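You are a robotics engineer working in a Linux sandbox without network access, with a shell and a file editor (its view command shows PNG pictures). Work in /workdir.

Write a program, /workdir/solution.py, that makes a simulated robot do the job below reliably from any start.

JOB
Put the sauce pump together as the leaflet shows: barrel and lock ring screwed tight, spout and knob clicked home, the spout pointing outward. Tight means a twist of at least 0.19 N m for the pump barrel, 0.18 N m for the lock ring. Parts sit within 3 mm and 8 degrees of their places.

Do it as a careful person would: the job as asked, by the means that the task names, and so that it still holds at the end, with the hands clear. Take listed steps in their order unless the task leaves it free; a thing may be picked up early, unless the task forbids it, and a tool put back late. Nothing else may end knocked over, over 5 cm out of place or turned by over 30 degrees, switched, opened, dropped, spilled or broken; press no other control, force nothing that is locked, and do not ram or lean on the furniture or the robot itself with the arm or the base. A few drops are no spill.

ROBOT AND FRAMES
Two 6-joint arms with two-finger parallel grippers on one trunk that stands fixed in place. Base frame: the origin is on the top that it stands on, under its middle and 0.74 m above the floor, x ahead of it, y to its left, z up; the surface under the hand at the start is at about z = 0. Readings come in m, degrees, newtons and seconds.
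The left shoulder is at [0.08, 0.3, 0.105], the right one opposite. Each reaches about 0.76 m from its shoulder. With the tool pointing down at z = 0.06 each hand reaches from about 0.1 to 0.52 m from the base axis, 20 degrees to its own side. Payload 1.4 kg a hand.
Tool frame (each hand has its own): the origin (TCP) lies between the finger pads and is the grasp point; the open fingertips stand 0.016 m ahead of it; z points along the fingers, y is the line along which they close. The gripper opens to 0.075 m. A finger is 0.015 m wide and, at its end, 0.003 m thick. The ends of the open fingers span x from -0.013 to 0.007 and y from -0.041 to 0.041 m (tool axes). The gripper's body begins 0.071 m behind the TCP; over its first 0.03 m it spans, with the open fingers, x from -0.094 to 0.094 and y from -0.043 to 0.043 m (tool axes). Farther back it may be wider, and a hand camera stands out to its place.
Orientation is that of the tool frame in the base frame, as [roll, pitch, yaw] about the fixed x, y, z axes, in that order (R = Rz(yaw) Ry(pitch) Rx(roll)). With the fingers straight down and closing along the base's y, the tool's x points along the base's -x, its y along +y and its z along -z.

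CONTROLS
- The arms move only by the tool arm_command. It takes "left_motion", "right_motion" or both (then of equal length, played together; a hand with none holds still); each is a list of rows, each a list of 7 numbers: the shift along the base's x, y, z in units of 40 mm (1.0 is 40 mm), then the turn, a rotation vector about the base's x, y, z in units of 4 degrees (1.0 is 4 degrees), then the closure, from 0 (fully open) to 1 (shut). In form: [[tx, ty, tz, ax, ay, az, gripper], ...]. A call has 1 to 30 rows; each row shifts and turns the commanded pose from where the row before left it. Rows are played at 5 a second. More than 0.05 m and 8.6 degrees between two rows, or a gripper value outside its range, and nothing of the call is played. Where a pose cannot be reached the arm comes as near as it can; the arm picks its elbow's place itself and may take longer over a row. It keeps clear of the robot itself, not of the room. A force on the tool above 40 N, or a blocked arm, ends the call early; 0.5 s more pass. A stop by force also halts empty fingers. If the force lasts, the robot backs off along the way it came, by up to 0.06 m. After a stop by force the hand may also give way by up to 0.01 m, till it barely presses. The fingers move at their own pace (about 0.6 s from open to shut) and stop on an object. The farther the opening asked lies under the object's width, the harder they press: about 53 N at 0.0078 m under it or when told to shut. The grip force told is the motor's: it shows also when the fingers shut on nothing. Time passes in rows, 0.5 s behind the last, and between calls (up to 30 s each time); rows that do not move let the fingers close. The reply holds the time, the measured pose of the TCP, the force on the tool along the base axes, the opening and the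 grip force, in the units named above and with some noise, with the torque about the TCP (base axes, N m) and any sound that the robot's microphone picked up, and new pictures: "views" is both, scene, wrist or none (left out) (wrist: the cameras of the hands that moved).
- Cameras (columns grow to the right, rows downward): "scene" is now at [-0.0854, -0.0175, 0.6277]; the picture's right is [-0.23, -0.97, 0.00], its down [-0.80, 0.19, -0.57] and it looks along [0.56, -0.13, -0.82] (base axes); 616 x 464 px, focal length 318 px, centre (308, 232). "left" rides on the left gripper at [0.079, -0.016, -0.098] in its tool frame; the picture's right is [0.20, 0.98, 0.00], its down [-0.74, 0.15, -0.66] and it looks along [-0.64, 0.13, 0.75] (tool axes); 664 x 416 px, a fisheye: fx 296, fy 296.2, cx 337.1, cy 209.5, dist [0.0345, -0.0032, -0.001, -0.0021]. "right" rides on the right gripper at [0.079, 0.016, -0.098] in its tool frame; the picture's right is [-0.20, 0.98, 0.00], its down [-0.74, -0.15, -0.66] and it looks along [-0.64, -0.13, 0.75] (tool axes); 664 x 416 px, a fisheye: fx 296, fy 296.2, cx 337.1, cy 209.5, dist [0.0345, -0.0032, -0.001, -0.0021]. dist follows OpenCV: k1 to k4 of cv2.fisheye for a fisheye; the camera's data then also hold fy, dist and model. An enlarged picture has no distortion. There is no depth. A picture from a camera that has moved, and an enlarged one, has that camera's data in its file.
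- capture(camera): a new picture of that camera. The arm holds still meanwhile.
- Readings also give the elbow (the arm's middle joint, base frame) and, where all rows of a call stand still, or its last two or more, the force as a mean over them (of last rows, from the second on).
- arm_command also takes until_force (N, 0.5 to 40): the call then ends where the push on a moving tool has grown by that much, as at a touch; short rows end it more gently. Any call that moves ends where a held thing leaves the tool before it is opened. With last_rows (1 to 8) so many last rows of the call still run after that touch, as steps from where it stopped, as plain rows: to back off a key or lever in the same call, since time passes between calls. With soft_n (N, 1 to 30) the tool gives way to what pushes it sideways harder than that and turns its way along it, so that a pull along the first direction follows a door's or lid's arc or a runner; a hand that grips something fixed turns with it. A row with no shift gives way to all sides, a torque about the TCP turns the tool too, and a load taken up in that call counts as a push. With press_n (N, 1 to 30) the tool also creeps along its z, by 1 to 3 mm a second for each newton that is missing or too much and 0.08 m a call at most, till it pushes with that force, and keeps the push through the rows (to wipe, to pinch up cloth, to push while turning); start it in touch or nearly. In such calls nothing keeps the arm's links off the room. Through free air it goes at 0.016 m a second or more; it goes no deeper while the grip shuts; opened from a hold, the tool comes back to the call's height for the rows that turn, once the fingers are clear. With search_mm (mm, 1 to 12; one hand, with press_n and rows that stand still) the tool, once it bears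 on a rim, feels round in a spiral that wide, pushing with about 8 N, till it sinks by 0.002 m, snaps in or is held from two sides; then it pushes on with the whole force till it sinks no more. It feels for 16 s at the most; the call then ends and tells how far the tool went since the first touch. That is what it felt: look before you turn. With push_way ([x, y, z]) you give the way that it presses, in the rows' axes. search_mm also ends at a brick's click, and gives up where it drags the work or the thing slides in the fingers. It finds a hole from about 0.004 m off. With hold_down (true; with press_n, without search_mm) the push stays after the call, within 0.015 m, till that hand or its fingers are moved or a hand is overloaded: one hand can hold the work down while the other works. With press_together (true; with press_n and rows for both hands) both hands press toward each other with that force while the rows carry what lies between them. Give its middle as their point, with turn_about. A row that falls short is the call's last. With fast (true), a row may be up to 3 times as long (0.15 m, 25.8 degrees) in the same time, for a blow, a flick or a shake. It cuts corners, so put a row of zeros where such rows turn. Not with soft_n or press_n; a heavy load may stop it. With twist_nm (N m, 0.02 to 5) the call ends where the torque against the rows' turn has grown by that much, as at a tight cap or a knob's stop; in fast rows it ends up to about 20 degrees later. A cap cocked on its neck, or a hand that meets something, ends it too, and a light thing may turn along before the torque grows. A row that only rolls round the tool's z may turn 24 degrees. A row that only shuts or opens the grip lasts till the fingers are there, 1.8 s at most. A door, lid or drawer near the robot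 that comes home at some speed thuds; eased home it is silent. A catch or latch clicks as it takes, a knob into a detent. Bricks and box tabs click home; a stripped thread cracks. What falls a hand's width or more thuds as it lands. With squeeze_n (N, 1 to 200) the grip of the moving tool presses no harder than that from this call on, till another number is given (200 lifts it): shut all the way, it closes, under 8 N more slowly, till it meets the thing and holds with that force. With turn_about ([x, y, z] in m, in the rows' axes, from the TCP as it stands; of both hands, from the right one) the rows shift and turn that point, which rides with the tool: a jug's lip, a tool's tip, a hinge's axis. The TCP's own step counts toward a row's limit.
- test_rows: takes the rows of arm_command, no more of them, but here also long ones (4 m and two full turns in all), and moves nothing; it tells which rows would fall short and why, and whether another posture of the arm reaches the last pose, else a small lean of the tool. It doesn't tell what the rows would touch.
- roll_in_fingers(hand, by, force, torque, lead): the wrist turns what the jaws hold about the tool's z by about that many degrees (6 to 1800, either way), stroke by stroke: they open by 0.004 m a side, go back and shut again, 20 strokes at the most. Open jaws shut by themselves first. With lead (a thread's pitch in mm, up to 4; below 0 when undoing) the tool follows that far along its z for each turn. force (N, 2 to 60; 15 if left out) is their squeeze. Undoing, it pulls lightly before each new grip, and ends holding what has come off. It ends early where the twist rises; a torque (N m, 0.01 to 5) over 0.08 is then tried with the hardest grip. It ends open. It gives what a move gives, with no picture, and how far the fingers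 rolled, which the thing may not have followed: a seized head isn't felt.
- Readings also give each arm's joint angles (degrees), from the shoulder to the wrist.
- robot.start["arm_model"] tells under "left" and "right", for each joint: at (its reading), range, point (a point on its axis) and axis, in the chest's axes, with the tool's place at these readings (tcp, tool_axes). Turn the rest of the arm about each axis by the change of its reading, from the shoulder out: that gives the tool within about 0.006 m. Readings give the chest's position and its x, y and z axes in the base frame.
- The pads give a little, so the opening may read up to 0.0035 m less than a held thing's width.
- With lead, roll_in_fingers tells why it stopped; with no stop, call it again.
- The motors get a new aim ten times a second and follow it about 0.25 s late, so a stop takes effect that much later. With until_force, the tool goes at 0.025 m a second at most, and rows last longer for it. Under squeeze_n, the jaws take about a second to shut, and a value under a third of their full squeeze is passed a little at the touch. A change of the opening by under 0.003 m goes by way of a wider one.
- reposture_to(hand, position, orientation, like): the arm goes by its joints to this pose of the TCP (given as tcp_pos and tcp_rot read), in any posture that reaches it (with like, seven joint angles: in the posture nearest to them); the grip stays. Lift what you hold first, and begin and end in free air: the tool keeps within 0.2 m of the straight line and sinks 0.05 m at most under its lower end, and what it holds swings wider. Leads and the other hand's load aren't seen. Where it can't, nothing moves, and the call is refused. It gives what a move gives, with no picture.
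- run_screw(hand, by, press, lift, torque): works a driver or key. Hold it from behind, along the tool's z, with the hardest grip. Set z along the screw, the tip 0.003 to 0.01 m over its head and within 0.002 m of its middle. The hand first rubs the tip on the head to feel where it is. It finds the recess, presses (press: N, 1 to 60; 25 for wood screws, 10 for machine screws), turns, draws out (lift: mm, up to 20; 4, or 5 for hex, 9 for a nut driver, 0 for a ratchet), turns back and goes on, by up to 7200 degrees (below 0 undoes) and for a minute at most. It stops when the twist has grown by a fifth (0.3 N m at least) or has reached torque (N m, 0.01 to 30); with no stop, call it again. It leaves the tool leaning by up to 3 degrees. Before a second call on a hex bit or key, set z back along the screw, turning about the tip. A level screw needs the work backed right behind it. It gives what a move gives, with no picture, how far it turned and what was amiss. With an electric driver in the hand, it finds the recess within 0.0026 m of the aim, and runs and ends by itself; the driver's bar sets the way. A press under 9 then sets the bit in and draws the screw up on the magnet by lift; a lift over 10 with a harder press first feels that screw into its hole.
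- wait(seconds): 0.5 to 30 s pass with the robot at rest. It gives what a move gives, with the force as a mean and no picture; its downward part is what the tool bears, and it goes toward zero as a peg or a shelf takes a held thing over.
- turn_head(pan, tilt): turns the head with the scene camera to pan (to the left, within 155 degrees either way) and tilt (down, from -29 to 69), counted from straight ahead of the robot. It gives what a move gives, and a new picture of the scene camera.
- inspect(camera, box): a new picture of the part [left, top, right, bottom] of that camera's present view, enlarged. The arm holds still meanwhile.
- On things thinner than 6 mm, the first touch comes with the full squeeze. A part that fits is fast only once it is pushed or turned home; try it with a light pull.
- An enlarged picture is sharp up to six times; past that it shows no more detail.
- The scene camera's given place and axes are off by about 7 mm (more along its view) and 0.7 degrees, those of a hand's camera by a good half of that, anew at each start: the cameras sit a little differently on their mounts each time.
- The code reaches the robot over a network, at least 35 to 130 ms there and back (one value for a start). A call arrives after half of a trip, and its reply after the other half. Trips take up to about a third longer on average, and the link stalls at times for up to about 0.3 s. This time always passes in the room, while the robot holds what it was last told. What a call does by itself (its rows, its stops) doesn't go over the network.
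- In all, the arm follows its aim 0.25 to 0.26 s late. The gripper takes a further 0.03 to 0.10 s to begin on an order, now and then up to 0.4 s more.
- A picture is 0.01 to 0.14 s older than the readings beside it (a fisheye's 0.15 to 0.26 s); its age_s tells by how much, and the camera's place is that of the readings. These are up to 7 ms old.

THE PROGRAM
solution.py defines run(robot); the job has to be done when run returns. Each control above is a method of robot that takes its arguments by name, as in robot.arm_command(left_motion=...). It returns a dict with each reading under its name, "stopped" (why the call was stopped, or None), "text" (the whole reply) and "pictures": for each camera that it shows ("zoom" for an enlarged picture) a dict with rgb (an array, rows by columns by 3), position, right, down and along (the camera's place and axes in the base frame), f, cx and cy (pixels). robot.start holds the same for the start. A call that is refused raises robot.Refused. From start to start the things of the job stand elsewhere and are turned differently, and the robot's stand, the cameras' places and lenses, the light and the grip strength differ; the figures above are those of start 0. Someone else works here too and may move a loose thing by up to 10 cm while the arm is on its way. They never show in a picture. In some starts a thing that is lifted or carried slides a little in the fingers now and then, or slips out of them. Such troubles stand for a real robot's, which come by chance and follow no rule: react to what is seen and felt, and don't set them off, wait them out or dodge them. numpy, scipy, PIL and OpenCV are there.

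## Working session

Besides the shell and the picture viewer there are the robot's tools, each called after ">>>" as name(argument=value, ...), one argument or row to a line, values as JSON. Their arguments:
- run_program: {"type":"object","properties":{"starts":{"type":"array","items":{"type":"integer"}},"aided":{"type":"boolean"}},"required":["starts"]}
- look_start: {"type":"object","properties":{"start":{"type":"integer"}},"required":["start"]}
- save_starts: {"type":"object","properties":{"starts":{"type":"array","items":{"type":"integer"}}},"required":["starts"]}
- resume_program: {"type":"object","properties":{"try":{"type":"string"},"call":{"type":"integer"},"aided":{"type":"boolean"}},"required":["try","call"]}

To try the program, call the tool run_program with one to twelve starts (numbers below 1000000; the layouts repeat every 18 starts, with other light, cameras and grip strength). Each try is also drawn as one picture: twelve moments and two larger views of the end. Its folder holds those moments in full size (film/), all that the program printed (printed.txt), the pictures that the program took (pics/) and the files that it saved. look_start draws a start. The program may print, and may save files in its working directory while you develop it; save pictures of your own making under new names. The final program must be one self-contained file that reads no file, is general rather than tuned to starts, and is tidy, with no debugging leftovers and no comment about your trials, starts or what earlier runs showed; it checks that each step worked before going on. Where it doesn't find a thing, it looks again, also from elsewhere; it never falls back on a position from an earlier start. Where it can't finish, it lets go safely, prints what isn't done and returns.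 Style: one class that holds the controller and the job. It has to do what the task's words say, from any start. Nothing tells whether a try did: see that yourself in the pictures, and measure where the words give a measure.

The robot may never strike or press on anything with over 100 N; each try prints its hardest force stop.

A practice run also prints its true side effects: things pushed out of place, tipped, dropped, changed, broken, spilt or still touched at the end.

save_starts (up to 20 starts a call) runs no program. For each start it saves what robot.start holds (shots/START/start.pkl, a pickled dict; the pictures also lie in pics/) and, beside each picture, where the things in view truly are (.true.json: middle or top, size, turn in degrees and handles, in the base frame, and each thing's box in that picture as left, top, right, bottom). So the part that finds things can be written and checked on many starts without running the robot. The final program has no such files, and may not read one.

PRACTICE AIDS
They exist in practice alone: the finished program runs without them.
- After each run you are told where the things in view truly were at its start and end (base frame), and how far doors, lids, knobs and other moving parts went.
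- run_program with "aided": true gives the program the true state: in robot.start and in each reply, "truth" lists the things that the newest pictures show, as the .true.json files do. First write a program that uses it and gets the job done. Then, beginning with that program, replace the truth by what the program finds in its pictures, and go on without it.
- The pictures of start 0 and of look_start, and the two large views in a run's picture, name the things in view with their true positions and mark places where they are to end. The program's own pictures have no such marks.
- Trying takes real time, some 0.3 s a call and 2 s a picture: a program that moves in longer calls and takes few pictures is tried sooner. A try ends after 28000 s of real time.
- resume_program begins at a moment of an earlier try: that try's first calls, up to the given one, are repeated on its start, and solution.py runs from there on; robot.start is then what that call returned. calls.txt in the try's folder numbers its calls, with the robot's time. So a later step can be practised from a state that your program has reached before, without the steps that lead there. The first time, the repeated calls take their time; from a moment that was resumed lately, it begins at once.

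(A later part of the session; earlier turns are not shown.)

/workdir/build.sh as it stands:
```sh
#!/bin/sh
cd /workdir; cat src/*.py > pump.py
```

```bash
cd /workdir && cp old/src_046pre/*.py src/ && ./build.sh && cmp pump.py old/pump_046pre.py && cat src/10_geometry.py src/20_calibration.py
```

```text
"""Puts the sauce pump together.

The program first calibrates the scene camera and both arms on the tape frame of the bench. It
finds the parts by fitting their known shapes to the edges in enlarged pictures, and it measures
every part again in the hand before it fits it. Lengths are in m, angles in radians unless named.
"""
from collections import namedtuple
from itertools import product

import cv2
import numpy as np
from scipy.ndimage import binary_closing, label, maximum, median_filter
from scipy.optimize import least_squares
from scipy.spatial import cKDTree
from scipy.spatial.transform import Rotation
from scipy.stats import siegelslopes

MM = 0.001
DEG = np.pi / 180
UP = np.array([0.0, 0.0, 1.0])


# ---------------------------------------------------------------- poses

def rot_x(a):
    return np.array([[1, 0, 0], [0, np.cos(a), -np.sin(a)], [0, np.sin(a), np.cos(a)]])


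def rot_y(a):
    return np.array([[np.cos(a), 0, np.sin(a)], [0, 1, 0], [-np.sin(a), 0, np.cos(a)]])


def rot_z(a):
    return np.array([[np.cos(a), -np.sin(a), 0], [np.sin(a), np.cos(a), 0], [0, 0, 1]])


def rotation(vector):
    return Rotation.from_rotvec(vector).as_matrix()


def rotation_vector(R):
    return Rotation.from_matrix(R).as_rotvec()


def pose(R=np.eye(3), p=(0, 0, 0)):
    T = np.eye(4)
    T[:3, :3], T[:3, 3] = R, p
    return T


def inverse(T):
    return pose(T[:3, :3].T, -T[:3, :3].T @ T[:3, 3])


def apply(T, points):
    return np.asarray(points) @ T[:3, :3].T + T[:3, 3]


def nudge(x):
    """The pose of a shift x[:3] and a rotation vector x[3:]."""
    return pose(rotation(x[3:6]), x[:3])


def shifted(T, shift):
    return pose(T[:3, :3], T[:3, 3] + shift)


def standing(x, y, z=0.0, yaw=0.0):
    return pose(rot_z(yaw), (x, y, z))


def heading(T):
    return np.arctan2(T[1, 0], T[0, 0])


def lean(T):
    return np.arccos(np.clip(T[2, 2], -1, 1))


def has_fallen(T):
    return lean(T) > 60 * DEG


def footing(T):
    """The level frame of a part that rests at T; the axis of a fallen part lies along its x."""
    return standing(*T[:3, 3], np.arctan2(T[1, 2], T[0, 2]) if has_fallen(T) else heading(T))


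def wrapped(angle):
    return (angle + np.pi) % (2 * np.pi) - np.pi


def norm(v):
    return np.linalg.norm(v, axis=-1)


def unit(v):
    return v / (norm(v)[..., None] + 1e-12)


def tool_axes(yaw, tilt=0.0):
    """Fingers down, the camera looking toward yaw, the fingers leaning that way by tilt."""
    return rot_z(yaw) @ rot_y(-tilt) @ np.diag([-1.0, 1.0, -1.0])


# ---------------------------------------------------------------- arms

SIDE, OTHER = {"left": 1, "right": -1}, {"left": "right", "right": "left"}
UPPER_ARM, FOREARM, WRIST_LINK = 0.264, np.array([-0.06, 0.0, 0.245]), 0.074
WRIST = np.array([-0.044, 0.0, -0.1663])
JOINT_LOW = np.array([-140, -85, 25, -88, -88, -118]) * DEG
JOINT_HIGH = np.array([140, 115, 165, 88, 88, 118]) * DEG
FULL_OPENING = 0.075


def shoulder(hand):
    return np.array([0.06, 0.3 * SIDE[hand], 0.105])


def link_frames(hand, q):
    """The frames of the six joints and of the tool."""
    steps = ((rot_z(q[0]), shoulder(hand)), (rot_y(q[1]), (0.02, 0, 0)), (rot_y(q[2]), (0, 0, UPPER_ARM)),
             (rot_y(q[3]), FOREARM), (rot_x(q[4]), (0, 0, WRIST_LINK)), (rot_z(q[5]), (0, 0, 0)),
             (np.eye(3), -WRIST))
    frames = [np.eye(4)]
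    for R, p in steps:
        frames.append(frames[-1] @ pose(R, p))
    return frames[1:]


def joint_angles(hand, T):
    """The elbow-up joint angles for a tool pose; a pose out of range gives a stretched arm."""
    wrist = apply(T, WRIST) - shoulder(hand)
    swing = np.arctan2(wrist[1], wrist[0])
    R = rot_z(-swing) @ T[:3, :3]
    bend = -np.arcsin(np.clip(R[1, 2], -1, 1))
    pitch = np.arctan2(R[0, 2], R[2, 2]) % (2 * np.pi)
    roll = heading(rot_x(-bend) @ rot_y(-pitch) @ R)
    out = np.hypot(wrist[0], wrist[1]) - 0.02 - WRIST_LINK * np.sin(pitch)
    up = wrist[2] - WRIST_LINK * np.cos(pitch)
    fore = norm(FOREARM)
    fold = np.arccos(np.clip((out ** 2 + up ** 2 - UPPER_ARM ** 2 - fore ** 2) / (2 * UPPER_ARM * fore), -1, 1))
    lift = np.arctan2(out, up) - np.arctan2(fore * np.sin(fold), UPPER_ARM + fore * np.cos(fold))
    elbow = fold + np.arctan2(-FOREARM[0], FOREARM[2])
    return np.array([swing, lift, elbow, pitch - lift - elbow, bend, roll])


def gravity_load(hand, q):
    """Roughly the torque of the arm's own weight on each joint."""
    frames = link_frames(hand, q)
    at = [F[:3, 3] for F in frames]
    masses = ((1, (at[1] + at[2]) / 2, 1.2), (2, (at[2] + at[3]) / 2, 1.0), (3, at[4], 0.45),
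              (5, apply(frames[5], (0.01, 0, 0.07)), 1.0))
    load = np.zeros(6)
    for joint, axis in enumerate((2, 1, 1, 1, 0, 2)):
        arm = sum(mass * (centre - at[joint]) for link, centre, mass in masses if link >= joint)
        load[joint] = 9.8 * (arm[0] * frames[joint][1, axis] - arm[1] * frames[joint][0, axis])
    return load


def nominal_mount(hand):
    """The hand camera's pose in the tool frame, as drawn."""
    s = SIDE[hand]
    axes = np.array([[0.203 * s, 0.979, 0.0], [-0.737, 0.153 * s, -0.658], [-0.644, 0.133 * s, 0.753]]).T
    return pose(Rotation.from_matrix(axes).as_matrix(), (0.0787, -0.0163 * s, -0.0976))


# ---------------------------------------------------------------- pictures

def project(picture, points, camera=None):
    """Pixel places of points; the pixel in row 0, column 0 spans from 0 to 1."""
    camera = picture["pose"] if camera is None else camera
    c = (np.asarray(points) - camera[:3, 3]) @ camera[:3, :3]
    if "dist" in picture:
        off = np.hypot(c[..., 0], c[..., 1]) + 1e-12
        angle = np.arctan2(off, c[..., 2])
        scale = angle * np.polyval([*picture["dist"][::-1], 1], angle ** 2) / off
    else:
        scale = 1 / np.maximum(c[..., 2], 1e-6)
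    focal = (picture["f"], picture.get("fy", picture["f"]))
    return c[..., :2] * scale[..., None] * focal + (picture["cx"], picture["cy"])


def sight_lines(picture, pixels):
    """Unit rays through pixels, in the camera's frame."""
    xy = (np.asarray(pixels, float) - (picture["cx"], picture["cy"])) / (picture["f"], picture.get("fy", picture["f"]))
    if "dist" not in picture:
        return unit(np.concatenate([xy, np.ones_like(xy[..., :1])], -1))
    off = angle = norm(xy)[..., None] + 1e-12
    for _ in range(8):
        angle = off / np.polyval([*picture["dist"][::-1], 1], angle ** 2)
    return np.concatenate([xy / off * np.sin(angle), np.cos(angle)], -1)


def on_plane(picture, pixels, z=0.0):
    camera = picture["pose"]
    rays = sight_lines(picture, pixels) @ camera[:3, :3].T
    return camera[:3, 3] + rays * ((z - camera[2, 3]) / rays[..., 2:])


def sample(image, pixels):
    """A float image's values at pixel places of any shape; NaN outside it."""
    flat = np.clip(pixels.reshape(-1, 2) - 0.5, -10, 5000).astype(np.float32)
    block = np.vstack([flat, np.zeros((1000 - len(flat) % 1000, 2), np.float32)]).reshape(-1, 1000, 2)
    values = cv2.remap(image, block, None, cv2.INTER_LINEAR, borderValue=(np.nan,) * 4)
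    return values.reshape(-1, *image.shape[2:])[:len(flat)].reshape(pixels.shape[:-1] + image.shape[2:])


def blurred(image, sigma):
    return cv2.GaussianBlur(image, (0, 0), sigma)


def yellowness(rgb):
    return (np.minimum(rgb[..., 0], 1.25 * rgb[..., 1]) - rgb[..., 2]) / (rgb.mean(-1) + 15)


def off_line(camera, points, tangents, rays):
    """The angle by which each ray of the camera misses its line."""
    across = unit(np.cross(points - camera[:3, 3], tangents))
    return (across * (rays @ camera[:3, :3].T)).sum(-1)


def robust_fit(residuals, start, scale=0.4):
    return least_squares(residuals, start, loss="soft_l1", f_scale=scale, x_scale=1e-3, max_nfev=25, ftol=1e-5)


# ---------------------------------------------------------------- landmarks and calibration

TAPE_SIZE, TAPE_WIDTH = np.array([0.268, 0.568]), 0.012
PLATE_HOLES = np.array([[x, s * y, 0.0] for s in (1, -1) for y in (0.21, 0.25) for x in (0.04, 0.08)])


def tape_line(frame):
    """Points and tangents on the middle of the tape frame (x, y, yaw, depth, width)."""
    points, tangents = [], []
    for along, count in ((0, 20), (1, 40)):
        for side in (-1, 1):
            p = np.zeros((count, 3))
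            p[:, along] = np.linspace(-1, 1, count) * (frame[3 + along] / 2 - 0.015)
            p[:, 1 - along] = side * frame[4 - along] / 2
            points.append(p)
            tangents.append(np.tile(np.eye(3)[along], (count, 1)))
    place = standing(frame[0], frame[1], 0, frame[2])
    return apply(place, np.vstack(points)), np.vstack(tangents) @ place[:3, :3].T


def yellow_map(picture, sigma):
    return blurred(np.clip(yellowness(picture["rgb"]) - 0.15, 0, 0.5), sigma)


def guess_tape(picture):
    """The tape frame, to a centimetre, from a whole scene picture."""
    yellow = yellow_map(picture, 1.5)
    shifts = np.array(list(product(np.arange(0.2, 0.5, 0.008), np.arange(-0.3, 0.3, 0.008), [0.0])))
    best = []
    for yaw in np.arange(-12, 13, 2) * DEG:
        points = tape_line([0, 0, yaw, *TAPE_SIZE])[0][::2]
        score = np.nansum(sample(yellow, project(picture, shifts[:, None] + points)), 1)
        best.append((score.max(), *shifts[score.argmax(), :2], yaw))
    return np.array([*max(best)[1:], *TAPE_SIZE])


def see_tape(picture, camera, frame, reach):
    """Indices into tape_line where the tape is plainly seen, and the rays to its middle there."""
    points, tangents = tape_line(frame)
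    across, step = np.cross(tangents, UP), 0.4 * MM
    offsets = np.arange(-TAPE_WIDTH / 2 - reach, TAPE_WIDTH / 2 + reach, step)
    strips = sample(picture["rgb"], project(picture, points[:, None] + offsets[:, None] * across[:, None], camera))
    found, middles = [], []
    for i in np.nonzero(np.isfinite(strips).all((1, 2)))[0]:
        yellow, grey = yellowness(strips[i]), strips[i].mean(-1)
        low, high = np.percentile(yellow, (15, 85))
        level = (low + high) / 2
        flanks = np.nonzero(np.diff(yellow > level))[0]
        if high - low < 0.4 or grey.min() < 0.55 * np.median(grey) or len(flanks) != 2 or yellow[0] > level:
            continue
        edges = offsets[flanks] + step * (level - yellow[flanks]) / (yellow[flanks + 1] - yellow[flanks])
        if abs(edges[1] - edges[0] - TAPE_WIDTH) < 3 * MM:
            found.append(i)
            middles.append(points[i] + edges.mean() * across[i])
    return np.array(found, int), unit(apply(inverse(camera), np.reshape(middles, (-1, 3))))


def see_plate_holes(tiles):
    """Rays to the holes in the arms' base plates, as (index into PLATE_HOLES, ray)."""
    found = []
    for tile in tiles:
        grey = tile["rgb"].mean(-1)
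        bright = (grey > 1.45 * cv2.medianBlur(grey.astype(np.uint8), 31)).astype(np.uint8)
        _, _, stats, centres = cv2.connectedComponentsWithStats(bright)
        for (_, _, width, height, area), centre in zip(stats[1:], centres[1:] + 0.5):
            spot = on_plane(tile, centre)
            size = 0.0056 * tile["f"] / ((spot - tile["pose"][:3, 3]) @ tile["pose"][:3, 2])
            round_hole = 0.7 < min(width, height) / size and max(width, height) / size < 1.5 and area > 0.5 * size ** 2
            if round_hole and norm(PLATE_HOLES - spot).min() < 0.04:
                found.append((spot, sight_lines(tile, centre)))
    matches = []
    for first in (0, 4) if found else ():
        misses = np.array([spot for spot, _ in found])[:, None] - PLATE_HOLES[first:first + 4]
        shift = max(misses.reshape(-1, 3), key=lambda s: (norm(misses - s) < 0.005).any(0).sum() - 60 * norm(s))
        fits = norm(misses - shift) < 0.005
        if fits.any(0).sum() >= 3:
            matches += [(first + hole, found[k][1]) for k, hole in zip(*np.nonzero(fits))]
    return matches


def calibrate_scene(whole, tiles):
    """The true pose of the scene camera and the tape frame, or None if the landmarks are missing."""
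    holes = see_plate_holes(tiles)
    if len({hole for hole, _ in holes}) < 5:
        return None
    spots, hole_rays = PLATE_HOLES[[hole for hole, _ in holes]], np.array([ray for _, ray in holes])
    camera, frame = whole["pose"], guess_tape(whole)
    x, seen, rays = np.r_[np.zeros(6), frame], [], []

    def residuals(x, with_holes):
        trial = camera @ nudge(x)
        points, tangents = tape_line(x[6:])
        hole_misses = np.cross(unit(apply(inverse(trial), spots)), hole_rays).ravel()
        return np.r_[1200 * off_line(trial, points[seen], tangents[seen], rays), 2400 * with_holes * hole_misses,
                     x[:3] / 0.02, x[3:6] / 0.04, (x[9:] - TAPE_SIZE) / 0.002]

    for reach, with_holes in ((0.016, 0), (0.012, 1), (0.008, 1)):
        views = [see_tape(tile, camera @ nudge(x), x[6:], reach) for tile in tiles]
        seen, rays = (np.concatenate(column) for column in zip(*views))
        if len(seen) < 30:
            return None
        x = robust_fit(lambda x: residuals(x, with_holes), x).x
    return camera @ nudge(x), x[6:]


# An arm's errors: its base (6), joint zeros (6), sag under load (6) and the camera's mount (6).
ERROR_SPREAD = np.repeat([0.012, 0.02, 0.04, 0.006, 0.004, 0.01], [3, 3, 6, 6, 3, 3])
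Sighting = namedtuple("Sighting", "joints load points tangents rays")


def camera_pose(hand, errors, joints, load):
    """Where the hand camera truly is at these joint readings."""
    tool = link_frames(hand, joints + errors[6:12] + errors[12:18] * load)[-1]
    return nudge(errors[:6]) @ tool @ nominal_mount(hand) @ nudge(errors[18:])


def aim_at_tape(picture, camera, frame, doubt):
    """The camera pose, turned by about doubt at most, from which the tape is seen as in the picture."""
    points, tangents = tape_line(frame)
    pivot = np.array([0.0, 0.0, 0.12])
    turns = np.array(list(product(np.linspace(-2, 2, 13) * doubt, repeat=3)))
    seen = np.einsum("kji,nj->kni", rotation(turns), apply(inverse(camera), points) - pivot) + pivot
    score = np.nansum(sample(yellow_map(picture, 3), project(picture, seen, np.eye(4))), 1)
    turn = turns[np.argmax(score - 0.5 * (norm(turns) / doubt) ** 2)]
    x = np.r_[pivot - rotation(turn) @ pivot, turn]
    for reach in (0.014, 0.014, 0.008):
        found, rays = see_tape(picture, camera @ nudge(x), frame, reach)
        if len(found) < 12:
            return None
        x = robust_fit(lambda x: np.r_[300 * off_line(camera @ nudge(x), points[found], tangents[found], rays),
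                                       x[:3] / 0.02, x[3:] / 0.2], x).x
    return camera @ nudge(x)


def sight_tape(hand, picture, errors, frame, search=0.0):
    """What a hand picture shows of the tape, which is looked for up to the angle search from its expected place."""
    load = gravity_load(hand, picture["joints"])
    camera = camera_pose(hand, errors, picture["joints"], load)
    camera = aim_at_tape(picture, camera, frame, search) if search else camera
    if camera is None:
        return None
    found, rays = see_tape(picture, camera, frame, 0.007)
    points, tangents = tape_line(frame)
    return Sighting(picture["joints"], load, points[found], tangents[found], rays)


def fit_arm(hand, sightings, errors):
    """The arm's errors that explain the sightings, and how many pixels are left unexplained."""
    def residuals(x):
        misses = [300 * off_line(camera_pose(hand, x, s.joints, s.load), s.points, s.tangents, s.rays) for s in sightings]
        return np.concatenate(misses + [0.6 * x / ERROR_SPREAD])

    fit = robust_fit(residuals, errors, 0.5)
    return fit.x, np.median(np.abs(fit.fun))


def calibrate_arm(hand, pictures, frame):
    """The arm's errors from hand pictures of the tape frame, or None if these do not agree."""
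    errors, sightings = np.zeros(24), []
    for picture in pictures:
        sighting = sight_tape(hand, picture, errors, frame, (4 if len(sightings) < 4 else 1.5) * DEG)
        if sighting is not None:
            sightings.append(sighting)
            errors = fit_arm(hand, sightings, errors)[0] if len(sightings) in (4, 8) else errors
    if len(sightings) < 6:
        return None
    errors = fit_arm(hand, sightings, errors)[0]
    sightings = [sight_tape(hand, picture, errors, frame) for picture in pictures]
    errors, left = fit_arm(hand, sightings, errors)
    return errors if left < 0.5 and sum(len(s.rays) > 15 for s in sightings) >= 6 else None


# The outline of a fingertip as the hand camera sees it, in mm from the middle of its inner face.
FINGER_OUTLINE = np.array([(-32.2, 0.9, -17.2), (-16.3, 0.3, 2.8), (-4.2, -0.1, 14), (6, -0.1, 14), (6, 2.8, 14),
                           (6, 7.6, -12.7), (6, 13.7, -27.2)]) * MM


def calibrate_mount(hand, errors, pictures):
    """The hand camera's pose in the frame of the fingers, from pictures taken with the jaws open."""
    steady = np.percentile([picture["rgb"] for picture in pictures], 85, axis=0).astype(np.float32)
    picture = dict(pictures[0], rgb=steady, pose=nominal_mount(hand) @ nudge(errors[18:]))
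    along = np.linspace(0.15, 0.85, 8)[:, None, None]
    points = (FINGER_OUTLINE[:-1] + along * np.diff(FINGER_OUTLINE, axis=0)).reshape(-1, 3) + (0, FULL_OPENING / 2, 0)
    tangents = np.tile(unit(np.diff(FINGER_OUTLINE, axis=0)), (len(along), 1))
    points, tangents = (np.vstack([v, v * (1, -1, 1)]) for v in (points, tangents))
    field = blurred(edge_field(np.minimum(steady, np.median(steady) * 0.7), 1.2), 1)
    shifts = np.array(list(product(np.arange(-4, 5), np.arange(-4, 5), np.arange(-16, 17)))) * MM
    scores = agreement(field, project(picture, points - shifts[:, None]), edge_normals(picture, points, tangents)[1])
    camera, shift = picture["pose"], shifts[scores.mean(1).argmax()]
    for reach in (1.2 * MM, 0.8 * MM):
        rays, weights = nearest_edges(dict(picture, pose=shifted(camera, shift)), points, tangents, reach)
        shift = robust_fit(lambda s: 300 * weights * off_line(shifted(camera, s), points, tangents, rays), shift).x
    return shifted(camera, shift)
```

```bash
cd /workdir && cat src/30_shapes.py src/35_parts.py
```

```text
# ---------------------------------------------------------------- shapes

Block = namedtuple("Block", "radius low high edges bevel x half")
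Shape = namedtuple("Shape", "colour blocks bores pipe wire", defaults=((), (), None, None))


def block(radius, low, high, edges="", bevel=0, x=0, half=(0, 0)):
    """An upright cylinder, or a plate with round corners, in mm. Its edges that show in pictures are named
    by letters: t for top, b for bottom, s for sides. It narrows by bevel at the top, or widens if that is below 0."""
    return Block(radius * MM, low * MM, high * MM, edges, bevel * MM, x * MM, np.array(half) * MM)


def pipe(*knots):
    """A bent rod in the x-z plane through knots (x, z, radius) in mm, as a chain of balls."""
    knots = np.array(knots) * MM
    run = np.r_[0, np.cumsum(norm(np.diff(knots[:, :2], axis=0)))]
    x, z, radius = (np.interp(np.linspace(0, run[-1], int(run[-1] / 0.003) + 1), run, k) for k in knots.T)
    return np.c_[x, 0 * x, z, radius]


def coil(radius, wire, turns, heights):
    """A spring whose wire passes these heights after these turns, in mm, as a chain of balls."""
    along = np.arange(turns[0], turns[-1], 1 / 32)
    return MM * np.c_[radius * np.cos(2 * np.pi * along), radius * np.sin(2 * np.pi * along),
                      np.interp(along, turns, heights), np.full(len(along), wire)]


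def block_distance(b, points):
    out_x, out_y = np.abs(points[..., 0] - b.x) - b.half[0], np.abs(points[..., 1]) - b.half[1]
    narrowing = np.sign(b.bevel) * np.clip(points[..., 2] - b.high + abs(b.bevel), 0, abs(b.bevel))
    side = np.hypot(np.maximum(out_x, 0), np.maximum(out_y, 0)) - b.radius + narrowing
    end = np.maximum(b.low - points[..., 2], points[..., 2] - b.high)
    return np.hypot(np.maximum(side, 0), np.maximum(end, 0)) + np.minimum(np.maximum(side, end), 0)


def distance(shape, points):
    """How far points, given in the shape's frame, lie outside it; below 0 inside."""
    d = np.full(points.shape[:-1], 1.0)
    for b in shape.blocks:
        d = np.minimum(d, block_distance(b, points))
    for b in shape.bores:
        wider = b._replace(low=b.low - MM, high=b.high + MM, bevel=b.bevel - MM * (b.bevel < 0))
        d = np.maximum(d, -block_distance(wider, points))
    if shape.pipe is not None:
        squares = (points ** 2).sum(-1)[..., None] - 2 * points @ shape.pipe[:, :3].T + (shape.pipe[:, :3] ** 2).sum(1)
        d = np.minimum(d, (np.sqrt(np.abs(squares)) - shape.pipe[:, 3]).min(-1))
    return d


def rim(b, z, spacing):
    """Points and tangents round a block at height z."""
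    count = 4 * max(5, int(np.pi * b.radius / 2 / spacing)) if not b.half.any() else 4 * max(1, int(b.radius / spacing))
    angles = (np.arange(count) + 0.5) * 2 * np.pi / count
    out = np.c_[np.cos(angles), np.sin(angles)]
    points, normals = [np.sign(out) * b.half + b.radius * out], [out]
    for axis, side in product((0, 1), (-1, 1)):
        run = np.arange(spacing / 2 - b.half[1 - axis], b.half[1 - axis], spacing)[:, None]
        normals.append(np.tile(side * np.eye(2)[axis], (len(run), 1)))
        points.append(normals[-1] * (b.half + b.radius) + run * np.eye(2)[1 - axis])
    points, normals = np.vstack(points) + (b.x, 0), np.vstack(normals)
    return np.c_[points, np.full(len(points), z)], np.c_[-normals[:, 1], normals[:, 0], np.zeros(len(points))]


def flanks(b, eye, spacing):
    """The upright lines along which a block's side turns away from the eye."""
    heights = np.arange(b.low + spacing / 2, b.high, spacing)
    for corner, side in product(product((-1, 1), repeat=2), (-1, 1)):
        centre = b.half * corner + (b.x, 0)
        to_eye = eye[:2] - centre
        angle = np.arctan2(to_eye[1], to_eye[0]) + side * np.arccos(b.radius / max(norm(to_eye), b.radius))
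        out = np.array([np.cos(angle), np.sin(angle)])
        if (out * corner > 0).all():
            yield np.c_[np.tile(centre + b.radius * out, (len(heights), 1)), heights], np.tile(UP, (len(heights), 1))


def pipe_outline(chain, eye):
    centres, radii = chain[:, :3], chain[:, 3:]
    if len(chain) == 1:
        view = unit(eye - centres[0])
        across = unit(np.cross(view, (0.3, 1, 0)))
        out = rotation(np.linspace(0, 2 * np.pi, 40, endpoint=False)[:, None] * view) @ across
        return [(centres + radii * out, np.cross(view, out))]
    along = unit(np.gradient(centres, axis=0))
    return [(centres + side * radii * unit(np.cross(along, eye - centres)), along) for side in (-1, 1)]


def sight_steps(points, eye, reach=150):
    """Points on the lines from points toward the eye, up to reach in mm."""
    return points[:, None] + unit(eye - points)[:, None] * np.r_[1:30:1.5, 30:reach:3][:, None] * MM


def outline(shape, eye, spacing=0.0025):
    """Points and tangents of the shape's edges that are seen from eye, all in the shape's frame."""
    if shape.wire is not None:
        return tuple(np.vstack(column) for column in zip(*pipe_outline(shape.wire, eye)))
    lines = [] if shape.pipe is None else pipe_outline(shape.pipe, eye)
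    for b in (*shape.blocks, *shape.bores):
        rims = {("b", b.radius, b.low), ("t", b.radius, b.high - abs(b.bevel)), ("t", b.radius - b.bevel, b.high)}
        lines += [rim(b._replace(radius=radius), z, spacing) for letter, radius, z in sorted(rims) if letter in b.edges]
        lines += flanks(b, eye, spacing) if "s" in b.edges else []
    points, tangents = (np.vstack(column) for column in zip(*lines))
    seen = (distance(shape, sight_steps(points, eye)).min(1) > -0.2 * MM) & (np.abs(distance(shape, points)) < 0.5 * MM)
    return points[seen], tangents[seen]


def joint_outline(solids, eye, spacing=0.0025):
    """As outline, for several (shape, pose) that hide each other."""
    lines = []
    for k, (shape, T) in enumerate(solids):
        points, tangents = outline(shape, apply(inverse(T), eye), spacing)
        points, tangents = apply(T, points), tangents @ T[:3, :3].T
        seen = distance_to(solids[:k] + solids[k + 1:], sight_steps(points, eye)).min(1) > 0.1 * MM
        lines.append((points[seen], tangents[seen]))
    return tuple(np.vstack(column) for column in zip(*lines))


def surface(shape, spacing=0.006):
    """Points all over the shape."""
    points = []
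    for b in shape.blocks:
        points += [rim(b, z, spacing)[0] for z in np.linspace(b.low, b.high, int((b.high - b.low) / spacing) + 2)]
        for inset in np.arange(spacing, b.radius + b.half[1], spacing):
            inner = b._replace(radius=max(b.radius - inset, 0), half=b.half - max(inset - b.radius, 0))
            points.append(rim(inner, b.high, 1.5 * spacing)[0])
    if shape.pipe is not None:
        ways = unit(np.array([way for way in product((-1, 0, 1), repeat=3) if any(way)], float))
        points.append((shape.pipe[::2, None, :3] + shape.pipe[::2, None, 3:] * ways).reshape(-1, 3))
    points = np.vstack(points)
    points = points[distance(shape, points) < 0.5 * MM]
    return points[np.unique(np.round(points / (0.6 * spacing)), axis=0, return_index=True)[1]]


def extent(shape):
    """The radius round the origin within which the shape lies."""
    reaches = [np.hypot(abs(b.x) + norm(b.half) + b.radius, b.high) for b in shape.blocks]
    return max(reaches + ([] if shape.pipe is None else list(norm(shape.pipe[:, :3]) + shape.pipe[:, 3])))


def distance_to(solids, points):
    """How far points lie from the nearest of the solids, each a (shape, pose); at least 0.02 if far."""
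    d = np.full(points.shape[:-1], 0.02)
    for shape, T in solids:
        near = norm(points - T[:3, 3]) < extent(shape) + 0.02
        if near.any():
            d[near] = np.minimum(d[near], distance(shape, apply(inverse(T), points[near])))
    return d


def floor_distance(solids, points):
    """How far points lie outside the patches that the solids take up at their height or above."""
    d = np.full(points.shape[:-1], 1.0)
    for shape, T in solids:
        local = apply(inverse(T), points)
        if shape.blocks and not has_fallen(T):
            for b in (b for b in shape.blocks if b.low < 0.01):
                d = np.minimum(d, block_distance(b._replace(low=-1, high=1), local) + (local[..., 2] > b.high - MM))
        else:
            d = np.minimum(d, distance(shape._replace(bores=()), local + 0.008 * T[2, :3]))
    return d


def on_plates(solids, spots):
    """The spots on and next to the flat plates of the solids, raised to their tops."""
    plates = [(b, T) for shape, T in solids for b in shape.blocks if b.half.any()]
    return np.vstack([spots[:0]] + [spots[block_distance(b._replace(low=-1), apply(inverse(T), spots)) < 0.02] + UP * (T[2, 3] + b.high)
                                    for b, T in plates])


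def rod_distance(points, a, b, radius):
    along = np.clip((points - a) @ (b - a) / ((b - a) @ (b - a)), 0, 1)
    return norm(points - a - along[..., None] * (b - a)) - radius


def outside(*gaps):
    """The distance from a box-like solid, given the gaps to it along its three axes."""
    return np.sqrt(sum(np.maximum(gap, 0) ** 2 for gap in gaps)) + np.minimum(np.maximum.reduce(gaps), 0)


FINGER_TIP = 0.0165


def finger_distance(points, opening):
    """How far points in the tool frame lie from the fingers, which are flat blades that widen upward."""
    x, y, z = points[..., 0] / MM, (np.abs(points[..., 1]) - opening / 2) / MM, points[..., 2] / MM
    rear, thick = np.interp(z, (-58, -45, -17, 14), (-92, -62, -33, -4.5)), np.interp(z, (-58, -27, -13, 14), (37, 14, 7.6, 3))
    return MM * outside(np.maximum(x - 6.5, 0.7 * (rear - x)), np.maximum(-y, 0.95 * (y - thick)),
                        np.maximum(z - FINGER_TIP / MM, -70 - z))


def body_distance(hand, points):
    """How far points in the tool frame lie from the gripper's rail, motor and camera."""
    rail = outside(*np.moveaxis(np.abs(points - (-0.043, 0, -0.08)) - (0.051, 0.05, 0.02), -1, 0))
    motor = rod_distance(points, np.array([-0.044, 0, -0.1]), WRIST, 0.036)
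    camera = np.array([0.084, -0.016 * SIDE[hand], -0.104])
    return np.minimum.reduce([rail, motor, norm(points - camera) - 0.026,
                              rod_distance(points, camera, np.array([0.0, 0.0, -0.125]), 0.016)])


# Each part stands on z = 0 with its main axis through the origin. The sizes are those of the edges
# that show in pictures.
COLLAR = Shape("yellow", [block(12, 0.4, 10, "tbs", 0.4)], [block(6.35, 0.3, 10, "tb", -0.8)])
SHAPES = {
    "foot": Shape("steel", [block(19.9, 2.6, 18.2, "tb", 0.85, 26, (35.9, 7.95)), block(15, 17, 29.9, "ts", 0.4),
                            block(13, 17, 43.7, "ts", 0.35, 58)],
                  [block(10.35, 18, 29.9, "t", -1.1), block(9.35, 18, 43.7, "t", -1.5, 58)]),
    "large ball": Shape("steel", pipe=pipe((0, 9.5, 9.5))),
    "small ball": Shape("steel", pipe=pipe((0, 6.5, 6.5))),
    "barrel": Shape("steel", [block(19.8, 0.2, 64, "bs"), block(24.9, 64, 67.9, "t", 0.4), block(18.5, 67, 99.8, "ts", 0.5)],
                    [block(15.3, 0, 99.8, "t", -1.2)]),
    "spring": Shape("wire", [block(14, 0, 35.5, "tbs")], wire=coil(13.15, 0.7, (-0.9, 0, 4.22, 5.1), (0.9, 2.45, 33.7, 35.3))),
    "plunger": Shape("white", [block(14.9, 1.5, 13.1, "tb"), block(14.9, 5.3, 8.8, "tb"), block(6, 12, 98.7, "ts", 1.15)]),
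    "gasket": Shape("red", [block(25.85, 0.2, 7.85, "tbs", 0.35)], [block(18.9, 0.6, 7.85, "tb", -0.75)]),
    "lid": Shape("black", [block(12, 0, 2.9, "tb", 0, 25, (58, 28)), block(25.1, 2, 13.2, "t")],
                 [block(18.95, 0, 13.2, "tb"), block(9.7, 0, 2.9, "tb", 0, 58)]),
    "ring": Shape("white", [block(24.6, 2.2, 16, "bs"), block(23.4, 0, 18.9, "t", 0.4), block(19.35, 15, 18.9, "t")],
                  [block(6.5, 14.8, 18.9, "tb"), block(18.8, 0, 13.8)]),
    "collar": COLLAR,
    "second collar": COLLAR,
    "knob": Shape("red", [block(16.8, 0.8, 5, "b"), block(16.85, 5, 11.6, "ts"), block(14.35, 11, 21.8, "t")]),
    "stand": Shape("green", [block(14, 5, 33.5, "ts"), block(4, 0, 7.5, "tb", 0, -51.7, (81, 26))],
                   [block(10.6, 5, 33.5, "t"), block(7, 4, 7.5, "t", 0, -112), block(4.9, 4, 7.5, "t", 0, -64)]),
    "spout": Shape("steel", [block(9, 0, 105, "bs")], pipe=pipe((0, 105, 9), (2.5, 114, 9), (13.8, 119.5, 9), (32.6, 119.4, 8.5),
                                                                (45.4, 116.8, 7.2), (52.3, 111.1, 6.7), (54.8, 102, 6.2))),
}
POST = Shape("black", [block(54, 0, 25), block(36, 25, 110), block(26, 110, 560)])
ARM_BASE = Shape("black", [block(5, 0, 6, half=(32, 96)), block(50, 0, 140)])
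FIXTURES = [(POST, np.eye(4))] + [(ARM_BASE, standing(*shoulder(hand)[:2])) for hand in SIDE]
```

```bash
cd /workdir && cat src/40_vision.py
```

```text
# ---------------------------------------------------------------- finding shapes in pictures

LAMP_WAY = np.array([-0.6, 0.0, 0.8])
EDGE_DOUBT = 0.1 * MM


def edge_field(rgb, sigma):
    """For each pixel, the doubled direction of its edge as a vector whose length tends to 1.
    Soft shadows hardly count."""
    level, xx, xy, yy = (blurred(rgb.mean(-1), sigma) + 30) / 130, 0, 0, 0
    for channel in range(3):
        smooth = blurred(rgb[..., channel], sigma)
        gx, gy = (cv2.Sobel(smooth, -1, k, 1 - k, scale=1 / 8) / level for k in (1, 0))
        xx, xy, yy = xx + gx * gx / 3, xy + gx * gy / 3, yy + gy * gy / 3
    slope = np.sqrt(xx + yy) + 1e-6
    crest = np.maximum(slope - 0.9 * blurred(np.minimum(slope, 5 / sigma), 2.5 * sigma), 0) ** 2
    return np.dstack([xx - yy, 2 * xy]) * (crest / (crest + (0.8 / sigma) ** 2) / slope ** 2)[..., None]


def edge_normals(picture, points, tangents):
    pixels = project(picture, points)
    along = unit(project(picture, points + 1e-4 * tangents) - pixels)
    return pixels, np.stack([-along[..., 1], along[..., 0]], -1)


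def agreement(field, pixels, normals):
    """From -1 to 1: how well the picture's edges run across these normals at these pixels."""
    doubled = np.stack([normals[..., 0] ** 2 - normals[..., 1] ** 2, 2 * normals[..., 0] * normals[..., 1]], -1)
    return np.nan_to_num((sample(field, pixels) * doubled).sum(-1))


def pixels_per_metre(picture, point):
    return picture["f"] / norm(point - picture["pose"][:3, 3])


def window(picture, points, margin):
    """The part of a picture that shows these points and a margin round them."""
    pixels, border = project(picture, points), margin * pixels_per_metre(picture, points.mean(0)) + 20
    size = np.array(picture["rgb"].shape[1::-1])
    left, top = np.clip(pixels.min(0) - border, 0, size - 20).astype(int)
    right, bottom = np.clip(pixels.max(0) + border, 20, size).astype(int)
    return dict(picture, rgb=picture["rgb"][top:bottom, left:right], cx=picture["cx"] - left, cy=picture["cy"] - top)


def nearest_edges(picture, points, tangents, reach):
    """Rays to the edges next to outline points, and weights from 0 to 1 for how plain these are."""
    pixels, normals = edge_normals(picture, points, tangents)
    span = max(2.0, reach * pixels_per_metre(picture, points.mean(0)))
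    step = max(0.5, span / 8)
    offsets = np.arange(-10, 11) * step
    strips = sample(blurred(picture["rgb"], max(0.8, step)), pixels[:, None] + offsets[:, None] * normals[:, None])
    slope = norm(strips[:, 2:] - strips[:, :-2]) / (strips[:, 1:-1].mean(-1) + 30) * 40 / min(step, 1)
    slope = np.nan_to_num(slope)
    left, middle, right = slope[:, :-2], slope[:, 1:-1], slope[:, 2:]
    plain = np.where((middle > left) & (middle >= right), middle / (middle + 3), 0)
    best = np.arange(len(points)), np.argmax(plain * np.exp(-(offsets[2:-2] / span) ** 2), 1)
    peak = 0.5 * (left - right)[best] / np.minimum((left - 2 * middle + right)[best], -1e-6)
    found = pixels + (offsets[2:-2][best[1]] + step * np.clip(peak, -0.5, 0.5))[:, None] * normals
    return sight_lines(picture, found), plain[best] ** 2


def seen_outline(picture, shape, T, hidden=None, spacing=0.0025):
    """The outline that the picture should show of a shape, or a list of solids, at T, in the base frame."""
    eye = picture["pose"][:3, 3]
    points, tangents = (outline if isinstance(shape, Shape) else joint_outline)(shape, apply(inverse(T), eye), spacing)
    points, tangents = apply(T, points), tangents @ T[:3, :3].T
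    pixels = project(picture, points)
    keep = ((pixels > 3) & (pixels < np.array(picture["rgb"].shape[1::-1]) - 3)).all(1)
    if hidden is not None:
        keep[keep] = hidden(sight_steps(points[keep], eye, 260)).min(1) > 0.3 * MM
    return points[keep], tangents[keep]


def polish(picture, shape, T, pivot, spread, hidden=None, x=np.zeros(6), reaches=(1.2 * MM, 0.7 * MM, 0.5 * MM)):
    """Moves the shape from T, along and about the axes of pivot, onto the edges nearest to it."""
    def move(x):
        return pivot @ nudge(x) @ inverse(pivot)

    for reach in reaches:
        points, tangents = seen_outline(picture, shape, move(x) @ T, hidden)
        if len(points) < 8:
            break
        rays, weights = nearest_edges(picture, points, tangents, reach)
        depth, back = norm(points - picture["pose"][:3, 3]), inverse(move(x))

        def misses(x):
            M = move(x) @ back
            return off_line(picture["pose"], apply(M, points), tangents @ M[:3, :3].T, rays) * depth

        trust = weights ** 2 * min(0.25, 15 / len(points)) / EDGE_DOUBT ** 2
        slopes = np.stack([(misses(x + 0.01 * step) - misses(x)) / 0.01 for step in np.diag(spread)])
        for _ in range(5):
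            left = misses(x)
            weighted = slopes * trust / (1 + (left / (0.3 * reach)) ** 2)
            x = x - spread * np.linalg.solve(weighted @ slopes.T + np.eye(6), weighted @ left + x / spread)
    return x


def outline_score(picture, shape, T, hidden):
    """From -1 to 1: how well the outline of a shape at T lies on edges; 0 if it is out of sight."""
    points, tangents = seen_outline(picture, shape, T, hidden)
    if len(points) < 12:
        return 0.0
    picture = window(picture, points, 5 * MM)
    sigma = max(1.0, 0.2 * MM * pixels_per_metre(picture, points.mean(0)))
    return agreement(blurred(edge_field(picture["rgb"], sigma), sigma / 2), *edge_normals(picture, points, tangents)).mean()


def outline_length(picture, shape, T, hidden):
    """How much outline the picture shows of a shape at T; lines that lie on each other count once."""
    pixels = project(picture, seen_outline(picture, shape, T, hidden)[0])
    return len(np.unique(np.round(pixels / (3 * MM * pixels_per_metre(picture, T[:3, 3]))), axis=0))


def locate(picture, shape, T, pivot, spread, hidden=None):
    """The pose of a shape that stands near T, give or take spread along and about the axes of pivot, and its score."""
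    spread = np.maximum(spread, 1e-6)
    points, tangents = seen_outline(picture, shape, T, hidden)
    if len(points) < 12:
        return T, 0.0
    thin = slice(None, None, len(points) // 120 + 1)
    normals, local = edge_normals(picture, points, tangents)[1][thin], apply(inverse(pivot), points)[thin]
    sway = np.r_[np.ones(3), np.full(3, norm(local).mean())] * spread
    picture = window(picture, points, 5 * sway.max() + 5 * MM)
    scale, chance = pixels_per_metre(picture, points.mean(0)), np.random.default_rng(0)
    edges, trials = edge_field(picture["rgb"], max(1.0, 0.2 * MM * scale)), np.zeros((1, 6))
    for blur, jitter in ((1.0 * MM, 1.3), (0.7 * MM, 1.5 * MM / sway), (0.4 * MM, 0.7 * MM / sway), (0.25 * MM, 0.3 * MM / sway)):
        jitter = jitter if len(trials) == 1 else np.minimum(jitter, 0.4)
        trials = np.vstack([trials, trials[chance.integers(len(trials), size=2000)] + chance.normal(size=(2000, 6)) * jitter])
        moved = np.einsum("kij,nj->kni", rotation(trials[:, 3:] * spread[3:]), local) + (trials[:, :3] * spread[:3])[:, None]
        pixels = project(picture, moved, inverse(pivot) @ picture["pose"])
        score = agreement(blurred(edges, max(0.7, blur * scale)), pixels, normals).mean(1)
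        trials = trials[np.argsort(-score * np.exp(-0.01 * (trials ** 2).sum(1)))[:int(80 * blur / MM)]]
    T = pivot @ nudge(polish(picture, shape, T, pivot, spread, hidden, trials[0] * spread)) @ inverse(pivot) @ T
    return T, outline_score(picture, shape, T, hidden)


def search_maps(picture, spots):
    """The picture's edges, and where it has each look of the parts, judged against the bench, which most spots show."""
    if "maps" not in picture:
        bench = np.nanmedian(sample(picture["rgb"], project(picture, spots[::7])), 0)
        mm = MM * pixels_per_metre(picture, spots.mean(0))
        edges, grey = blurred(edge_field(picture["rgb"], 1.0), max(0.7, 0.7 * mm)), picture["rgb"] @ (1 / (3 * bench))
        r, g, b = (blurred(picture["rgb"][..., channel], 0.8) / bench[channel] + 0.05 for channel in range(3))
        masks = {"red": r > 1.7 * np.maximum(g, b), "yellow": (g > 1.9 * b) & (r > g) & (r < 1.7 * g),
                 "green": (g > 1.35 * r) & (g > 1.15 * b), "black": grey < 0.5}
        steel = ~np.any(list(masks.values()), 0)
        masks.update(steel=steel, white=steel & (grey > 0.9 * blurred(grey, 25 * mm)) & (grey > 0.85),
                     wire=blurred(np.abs(grey - blurred(grey, 1.5 * mm)), 3 * mm) > 0.035)
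        picture["maps"] = edges, masks
    return picture["maps"]


def changes(picture, before, spots):
    """The picture for a search in which the edges of one taken before, if there is one, do not count, and the spots
    round which edges are left."""
    edges, masks = search_maps(picture, spots)
    if before is not None:
        edges = edges * (norm(edges) > 2 * norm(search_maps(before, spots)[0]))[..., None]
    busy = blurred(norm(edges), 0.008 * pixels_per_metre(picture, spots.mean(0)))
    return dict(picture, maps=(edges, masks), before=before), spots[sample(busy, project(picture, spots + UP * 0.008)) > 0.012]


def colour_probes(shape):
    """Points at which a picture from above shows the shape's colour."""
    b = next(b for b in shape.blocks if not b.half.any())
    return rim(b._replace(radius=b.radius - 2.5 * MM), b.high, 0.01)[0]


def round_core(shape):
    """The part of a shape that looks the same however it is turned."""
    blocks, bores = ([b for b in group if not b.half.any() and b.x == 0] for group in (shape.blocks, shape.bores))
    return shape._replace(blocks=blocks, bores=bores, wire=None)


def candidates(picture, shape, rest, spots, solids, count):
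    """The likeliest poses, with their scores, for a shape whose resting pose is shifted to one of the spots."""
    probes, core, eye = apply(rest, colour_probes(shape)), round_core(shape), picture["pose"][:3, 3]
    edges, masks = search_maps(picture, spots)
    mask = masks[shape.colour].astype(np.float32)
    colour = sum(np.nan_to_num(sample(mask, project(picture, spots + probe))) for probe in probes) / len(probes)
    keep = colour > 0.3
    keep[keep] = floor_distance(solids, spots[keep]) > (0 if has_fallen(rest) else 0.7 * core.blocks[0].radius)
    spots, score = spots[keep], np.minimum(colour[keep] / 0.7, 1)
    cells = np.floor(spots[:, 0] / 0.06) * 100 + np.floor(spots[:, 1] / 0.06)
    for inside in (cells == cell for cell in np.unique(cells)):
        middle = spots[inside].mean(0)
        points, tangents = outline(core, apply(inverse(rest), eye - middle), 0.005)
        points, tangents = apply(rest, points), tangents @ rest[:3, :3].T
        normals = edge_normals(picture, points + middle, tangents)[1]
        score[inside] *= agreement(edges, project(picture, spots[inside, None] + points), normals).mean(1)
    best = []
    while len(best) < count and score.max(initial=0) > 0.1:
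        spot = spots[score.argmax()]
        if (distance_to(solids, sight_steps(spot + probes, eye)).min(1) > 0).mean() > 0.4:
            best.append((shifted(rest, spot), score.max()))
        score[norm(spots - spot) < 0.008] = 0
    return best


def best_turn(picture, shape, T):
    """The pose T, turned about its own z as fits the picture best."""
    picture = window(picture, T[None, :3, 3], extent(shape))
    field = blurred(edge_field(picture["rgb"], 1.0), max(0.7, 1.2 * MM * pixels_per_metre(picture, T[:3, 3])))
    points, tangents = outline(shape, UP, 0.005)
    poses = [T @ standing(0, 0, 0, turn) for turn in np.arange(0, 360, 2) * DEG]
    return max(poses, key=lambda T: agreement(field, *edge_normals(picture, apply(T, points), tangents @ T[:3, :3].T)).mean())


def mosaic(whole, tiles, f=1200.0):
    """Enlarged pictures of one camera joined into one, all as bright as its whole picture."""
    picture = {"pose": whole["pose"], "f": f, "cx": 0.96 * f, "cy": 0.52 * f}
    size = (int(1.92 * f), int(1.06 * f))
    total, weight = np.zeros((*size[::-1], 3), np.float32), np.full((*size[::-1], 1), 1e-6, np.float32)
    for tile in tiles:
        height, width = tile["rgb"].shape[:2]
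        grid = np.array(list(product(range(10, width, 20), range(10, height, 20))), float)
        same = (grid - (tile["cx"], tile["cy"])) * whole["f"] / tile["f"] + (whole["cx"], whole["cy"])
        gain = np.nanmedian((sample(whole["rgb"], same) + 1) / (sample(tile["rgb"], grid) + 1), 0).astype(np.float32)
        k = f / tile["f"]
        onto = np.array([[k, 0, picture["cx"] - 0.5 - k * (tile["cx"] - 0.5)], [0, k, picture["cy"] - 0.5 - k * (tile["cy"] - 0.5)]])
        inner = np.pad(np.ones((height - 2, width - 2), np.uint8), 1)
        fade = cv2.warpAffine(cv2.distanceTransform(inner, cv2.DIST_L1, 3), onto, size)[..., None]
        layer = cv2.warpAffine(tile["rgb"] * gain, onto, size, borderMode=cv2.BORDER_REPLICATE)
        total += np.multiply(layer, fade, out=layer)
        weight += fade
    return dict(picture, rgb=np.divide(total, weight, out=total))


def resting_spread(shape, T, shift, turn):
    """The doubt, along and about the axes of its footing, in the pose of a shape that rests at T. On another part it
    may lean. A spring's turn about its own axis is hard to tell."""
    if has_fallen(T):
        return np.array([1.5 * shift, 1.5 * shift, 0.3 * MM, DEG if shape.wire is None else 25 * DEG, 0.3 * DEG, turn])
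    round_shape = all(b.x == 0 for b in shape.blocks) and (shape.pipe is None or len(shape.pipe) == 1)
    rise, tilt = (0.5 * MM, 3 * DEG) if T[2, 3] > 0.5 * MM and shape.pipe is None else (0, 0)
    return np.array([shift, shift, rise, tilt, tilt, 25 * DEG if shape.wire is not None else 0 if round_shape else turn])


def shaded(eye, points, blockers, radius):
    """Which points on the bench are hidden from the eye by balls of this radius round the blockers."""
    return cKDTree(unit(blockers - eye)).query(unit(points - eye))[0] < radius / norm(blockers - eye).mean()


def find_ball(picture, shape, spots, solids):
    """A ball is known by the glint of the lamps in it, whose size goes with its own."""
    radius, eye, grey = shape.pipe[0, 3], picture["pose"][:3, 3], picture["rgb"].mean(-1)
    window = 2 * int(0.008 * pixels_per_metre(picture, spots.mean(0))) + 1
    around = cv2.medianBlur(np.clip(grey, 1, 255).astype(np.uint8), min(window, 99)).astype(np.float32)
    bench = np.nanmedian(sample(grey, project(picture, spots[::7])))
    hot = ((blurred(grey, 0.7) > 1.45 * around + 10) & (around > 0.45 * bench) & (around < 1.15 * bench)).astype(np.uint8)
    count, blobs, _, centres = cv2.connectedComponentsWithStats(cv2.dilate(hot, np.ones((3, 3))))
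    found, areas = [(None, 0.0)], np.bincount(blobs[hot > 0], minlength=count)
    for area, pixel, peak in zip(areas[1:], centres[1:] + 0.5, maximum(grey / around, blobs, range(1, count))):
        mirror = radius * unit(unit(eye - on_plane(picture, pixel)) + LAMP_WAY)
        glint = on_plane(picture, pixel, radius + mirror[2])
        T = standing(*(glint - mirror)[:2])
        likely = np.exp(-3 * np.log((area + 0.1) / (0.35 * (radius * pixels_per_metre(picture, glint)) ** 2)) ** 2)
        if (peak > 1.9 and likely > 0.3 and norm(spots - T[:3, 3]).min() < 3 * MM and floor_distance(solids, T[None, :3, 3]) > 0.6 * radius
                and distance_to(solids, sight_steps(glint[None], eye)).min() > 1.5 * MM):
            T, score = locate(picture, shape, T, T, resting_spread(shape, T, 0.6 * MM, 0), lambda points: distance_to(solids, points))
            found.append((T, (score + 0.2) * likely))
    return max(found, key=lambda f: f[1])


def find_resting(picture, shape, spots, solids, rests=(np.eye(4),)):
    """The best pose for a shape that rests in one of these poses at one of the spots among solids, and its score."""
    def hidden(points):
        return distance_to(solids, points) - 1.5 * MM * (len(rests) > 1)

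    if not shape.blocks:
        return find_ball(picture, shape, spots, solids)
    guesses = [guess for rest in rests for guess in candidates(picture, shape, rest, spots, solids, 5 if len(rests) == 1 else 1)]
    found = [(None, 0.0)]
    for T, _ in sorted(guesses, key=lambda guess: -guess[1])[:12]:
        spread = resting_spread(shape, T, 1.5 * MM, 3 * DEG)
        if shape.wire is not None or spread[5] and not has_fallen(T):
            T = best_turn(picture, shape, T)
        T, score = locate(picture, shape, T, footing(T), spread, hidden)
        if has_fallen(T) and picture.get("before"):
            score = 1.3 * (score - max(outline_score(picture["before"], shape, T, hidden), 0))
        if not has_fallen(T) or (distance_to(solids, apply(T, surface(shape))) < -MM).mean() < 0.15:
            found.append((T, score))
    return max(found, key=lambda fit: fit[1])


def port_is_covered(picture, T, depth):
    """Whether a ball hides the black port of its seat, which is at T, by depth under the rim of its bore."""
    port = np.vstack([rim(block(radius, 0, 0), 2 * MM, MM)[0] for radius in (0.5, 1.5, 2.5)])
    inner, outer = (np.nanmedian(sample(picture["rgb"], project(picture, apply(T, points))))
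                    for points in (port, rim(block(12, 0, 0), depth, 2 * MM)[0]))
    return inner > 0.38 * outer


def coils_show(picture, T, hidden):
    """Whether the coils of a spring at T show against the smooth wall of the barrel."""
    eye = apply(inverse(T), picture["pose"][:3, 3])
    points, tangents = (np.vstack(column) for column in zip(*(rim(block(13, 0, 0), z * MM, 2 * MM) for z in range(18, 35))))
    behind = points + (points - eye) * (points[:, 2:] - 8 * MM) / (eye[2] - points[:, 2:])
    points, tangents = apply(T, points), tangents @ T[:3, :3].T
    seen = (norm(behind[:, :2]) > SHAPES["barrel"].bores[0].radius) & (hidden(sight_steps(points, apply(T, eye))).min(1) > MM)
    edges = blurred(edge_field(picture["rgb"], 1.5), 1)
    return seen.any() and agreement(edges, *edge_normals(picture, points[seen], tangents[seen])).mean() > 0.3


def leaflet_walls(picture, frame):
    """Points on the leaflets, which stand behind the tape frame and lean back."""
    xs, ys = frame[0] + frame[3] / 2 + np.arange(0.008, 0.2, 0.002), np.arange(-0.9, 0.9, 0.015)
    bench = np.median(sample(picture["rgb"], project(picture, tape_line(frame * (1, 1, 1, 0.7, 0.7))[0])), 0)
    light = np.nan_to_num(sample(picture["rgb"], project(picture, np.array([[(x, y, 0) for x in xs] for y in ys]))) / bench).min(-1)
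    rise = light[:, 6:50] - light[:, :44]
    paper = median_filter((rise.max(1) > 0.2) & (np.percentile(light[:, 50:], 70, axis=1) > 1.1), 7)
    edge, points = xs[3 + np.argmax(rise > 0.5 * rise.max(1, keepdims=True), 1)], []
    sheets, count = label(paper | binary_closing(paper, np.ones(8)))
    for sheet in (sheets == k + 1 for k in range(count)):
        on = sheet & paper
        slope = np.clip(siegelslopes(edge[on], ys[on])[0], -0.06, 0.06) if on.sum() > 3 else 0.0
        front = np.percentile(edge[on] - slope * ys[on], 30)
        points += [(front + slope * y + 0.5 * z, y, z) for y in ys[sheet] for z in np.arange(0, 0.28, 0.015)]
    return np.reshape(points, (-1, 3))


def bench_spots(frame, walls):
    """Places where a part may stand: before the leaflets, and not in the next kit's frame on the right."""
    xs, ys = np.arange(-0.05, frame[0] + 0.25, 0.002), np.arange(-0.6, 0.6, 0.002)
    feet = walls[walls[:, 2] == 0]
    ends = [feet[np.abs(feet[:, 1] - y) < 0.01, 0].min(initial=1.0) - 0.008 for y in ys]
    spots = np.array([(x, y, 0.0) for y, end in zip(ys, ends) for x in xs[xs < end]])
    next_frame = (spots[:, 1] < frame[1] - 0.38) & (spots[:, 0] > frame[0] - 0.125)
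    return spots[~next_frame & (floor_distance(FIXTURES, spots) > 0)]


def next_kit(frame):
    """Points over the parts of the next kit, which are all low."""
    return np.array(list(product(frame[0] + np.arange(-0.13, 0.15, 0.02), frame[1] - np.arange(0.39, 0.8, 0.02), (0.02, 0.05))))
```

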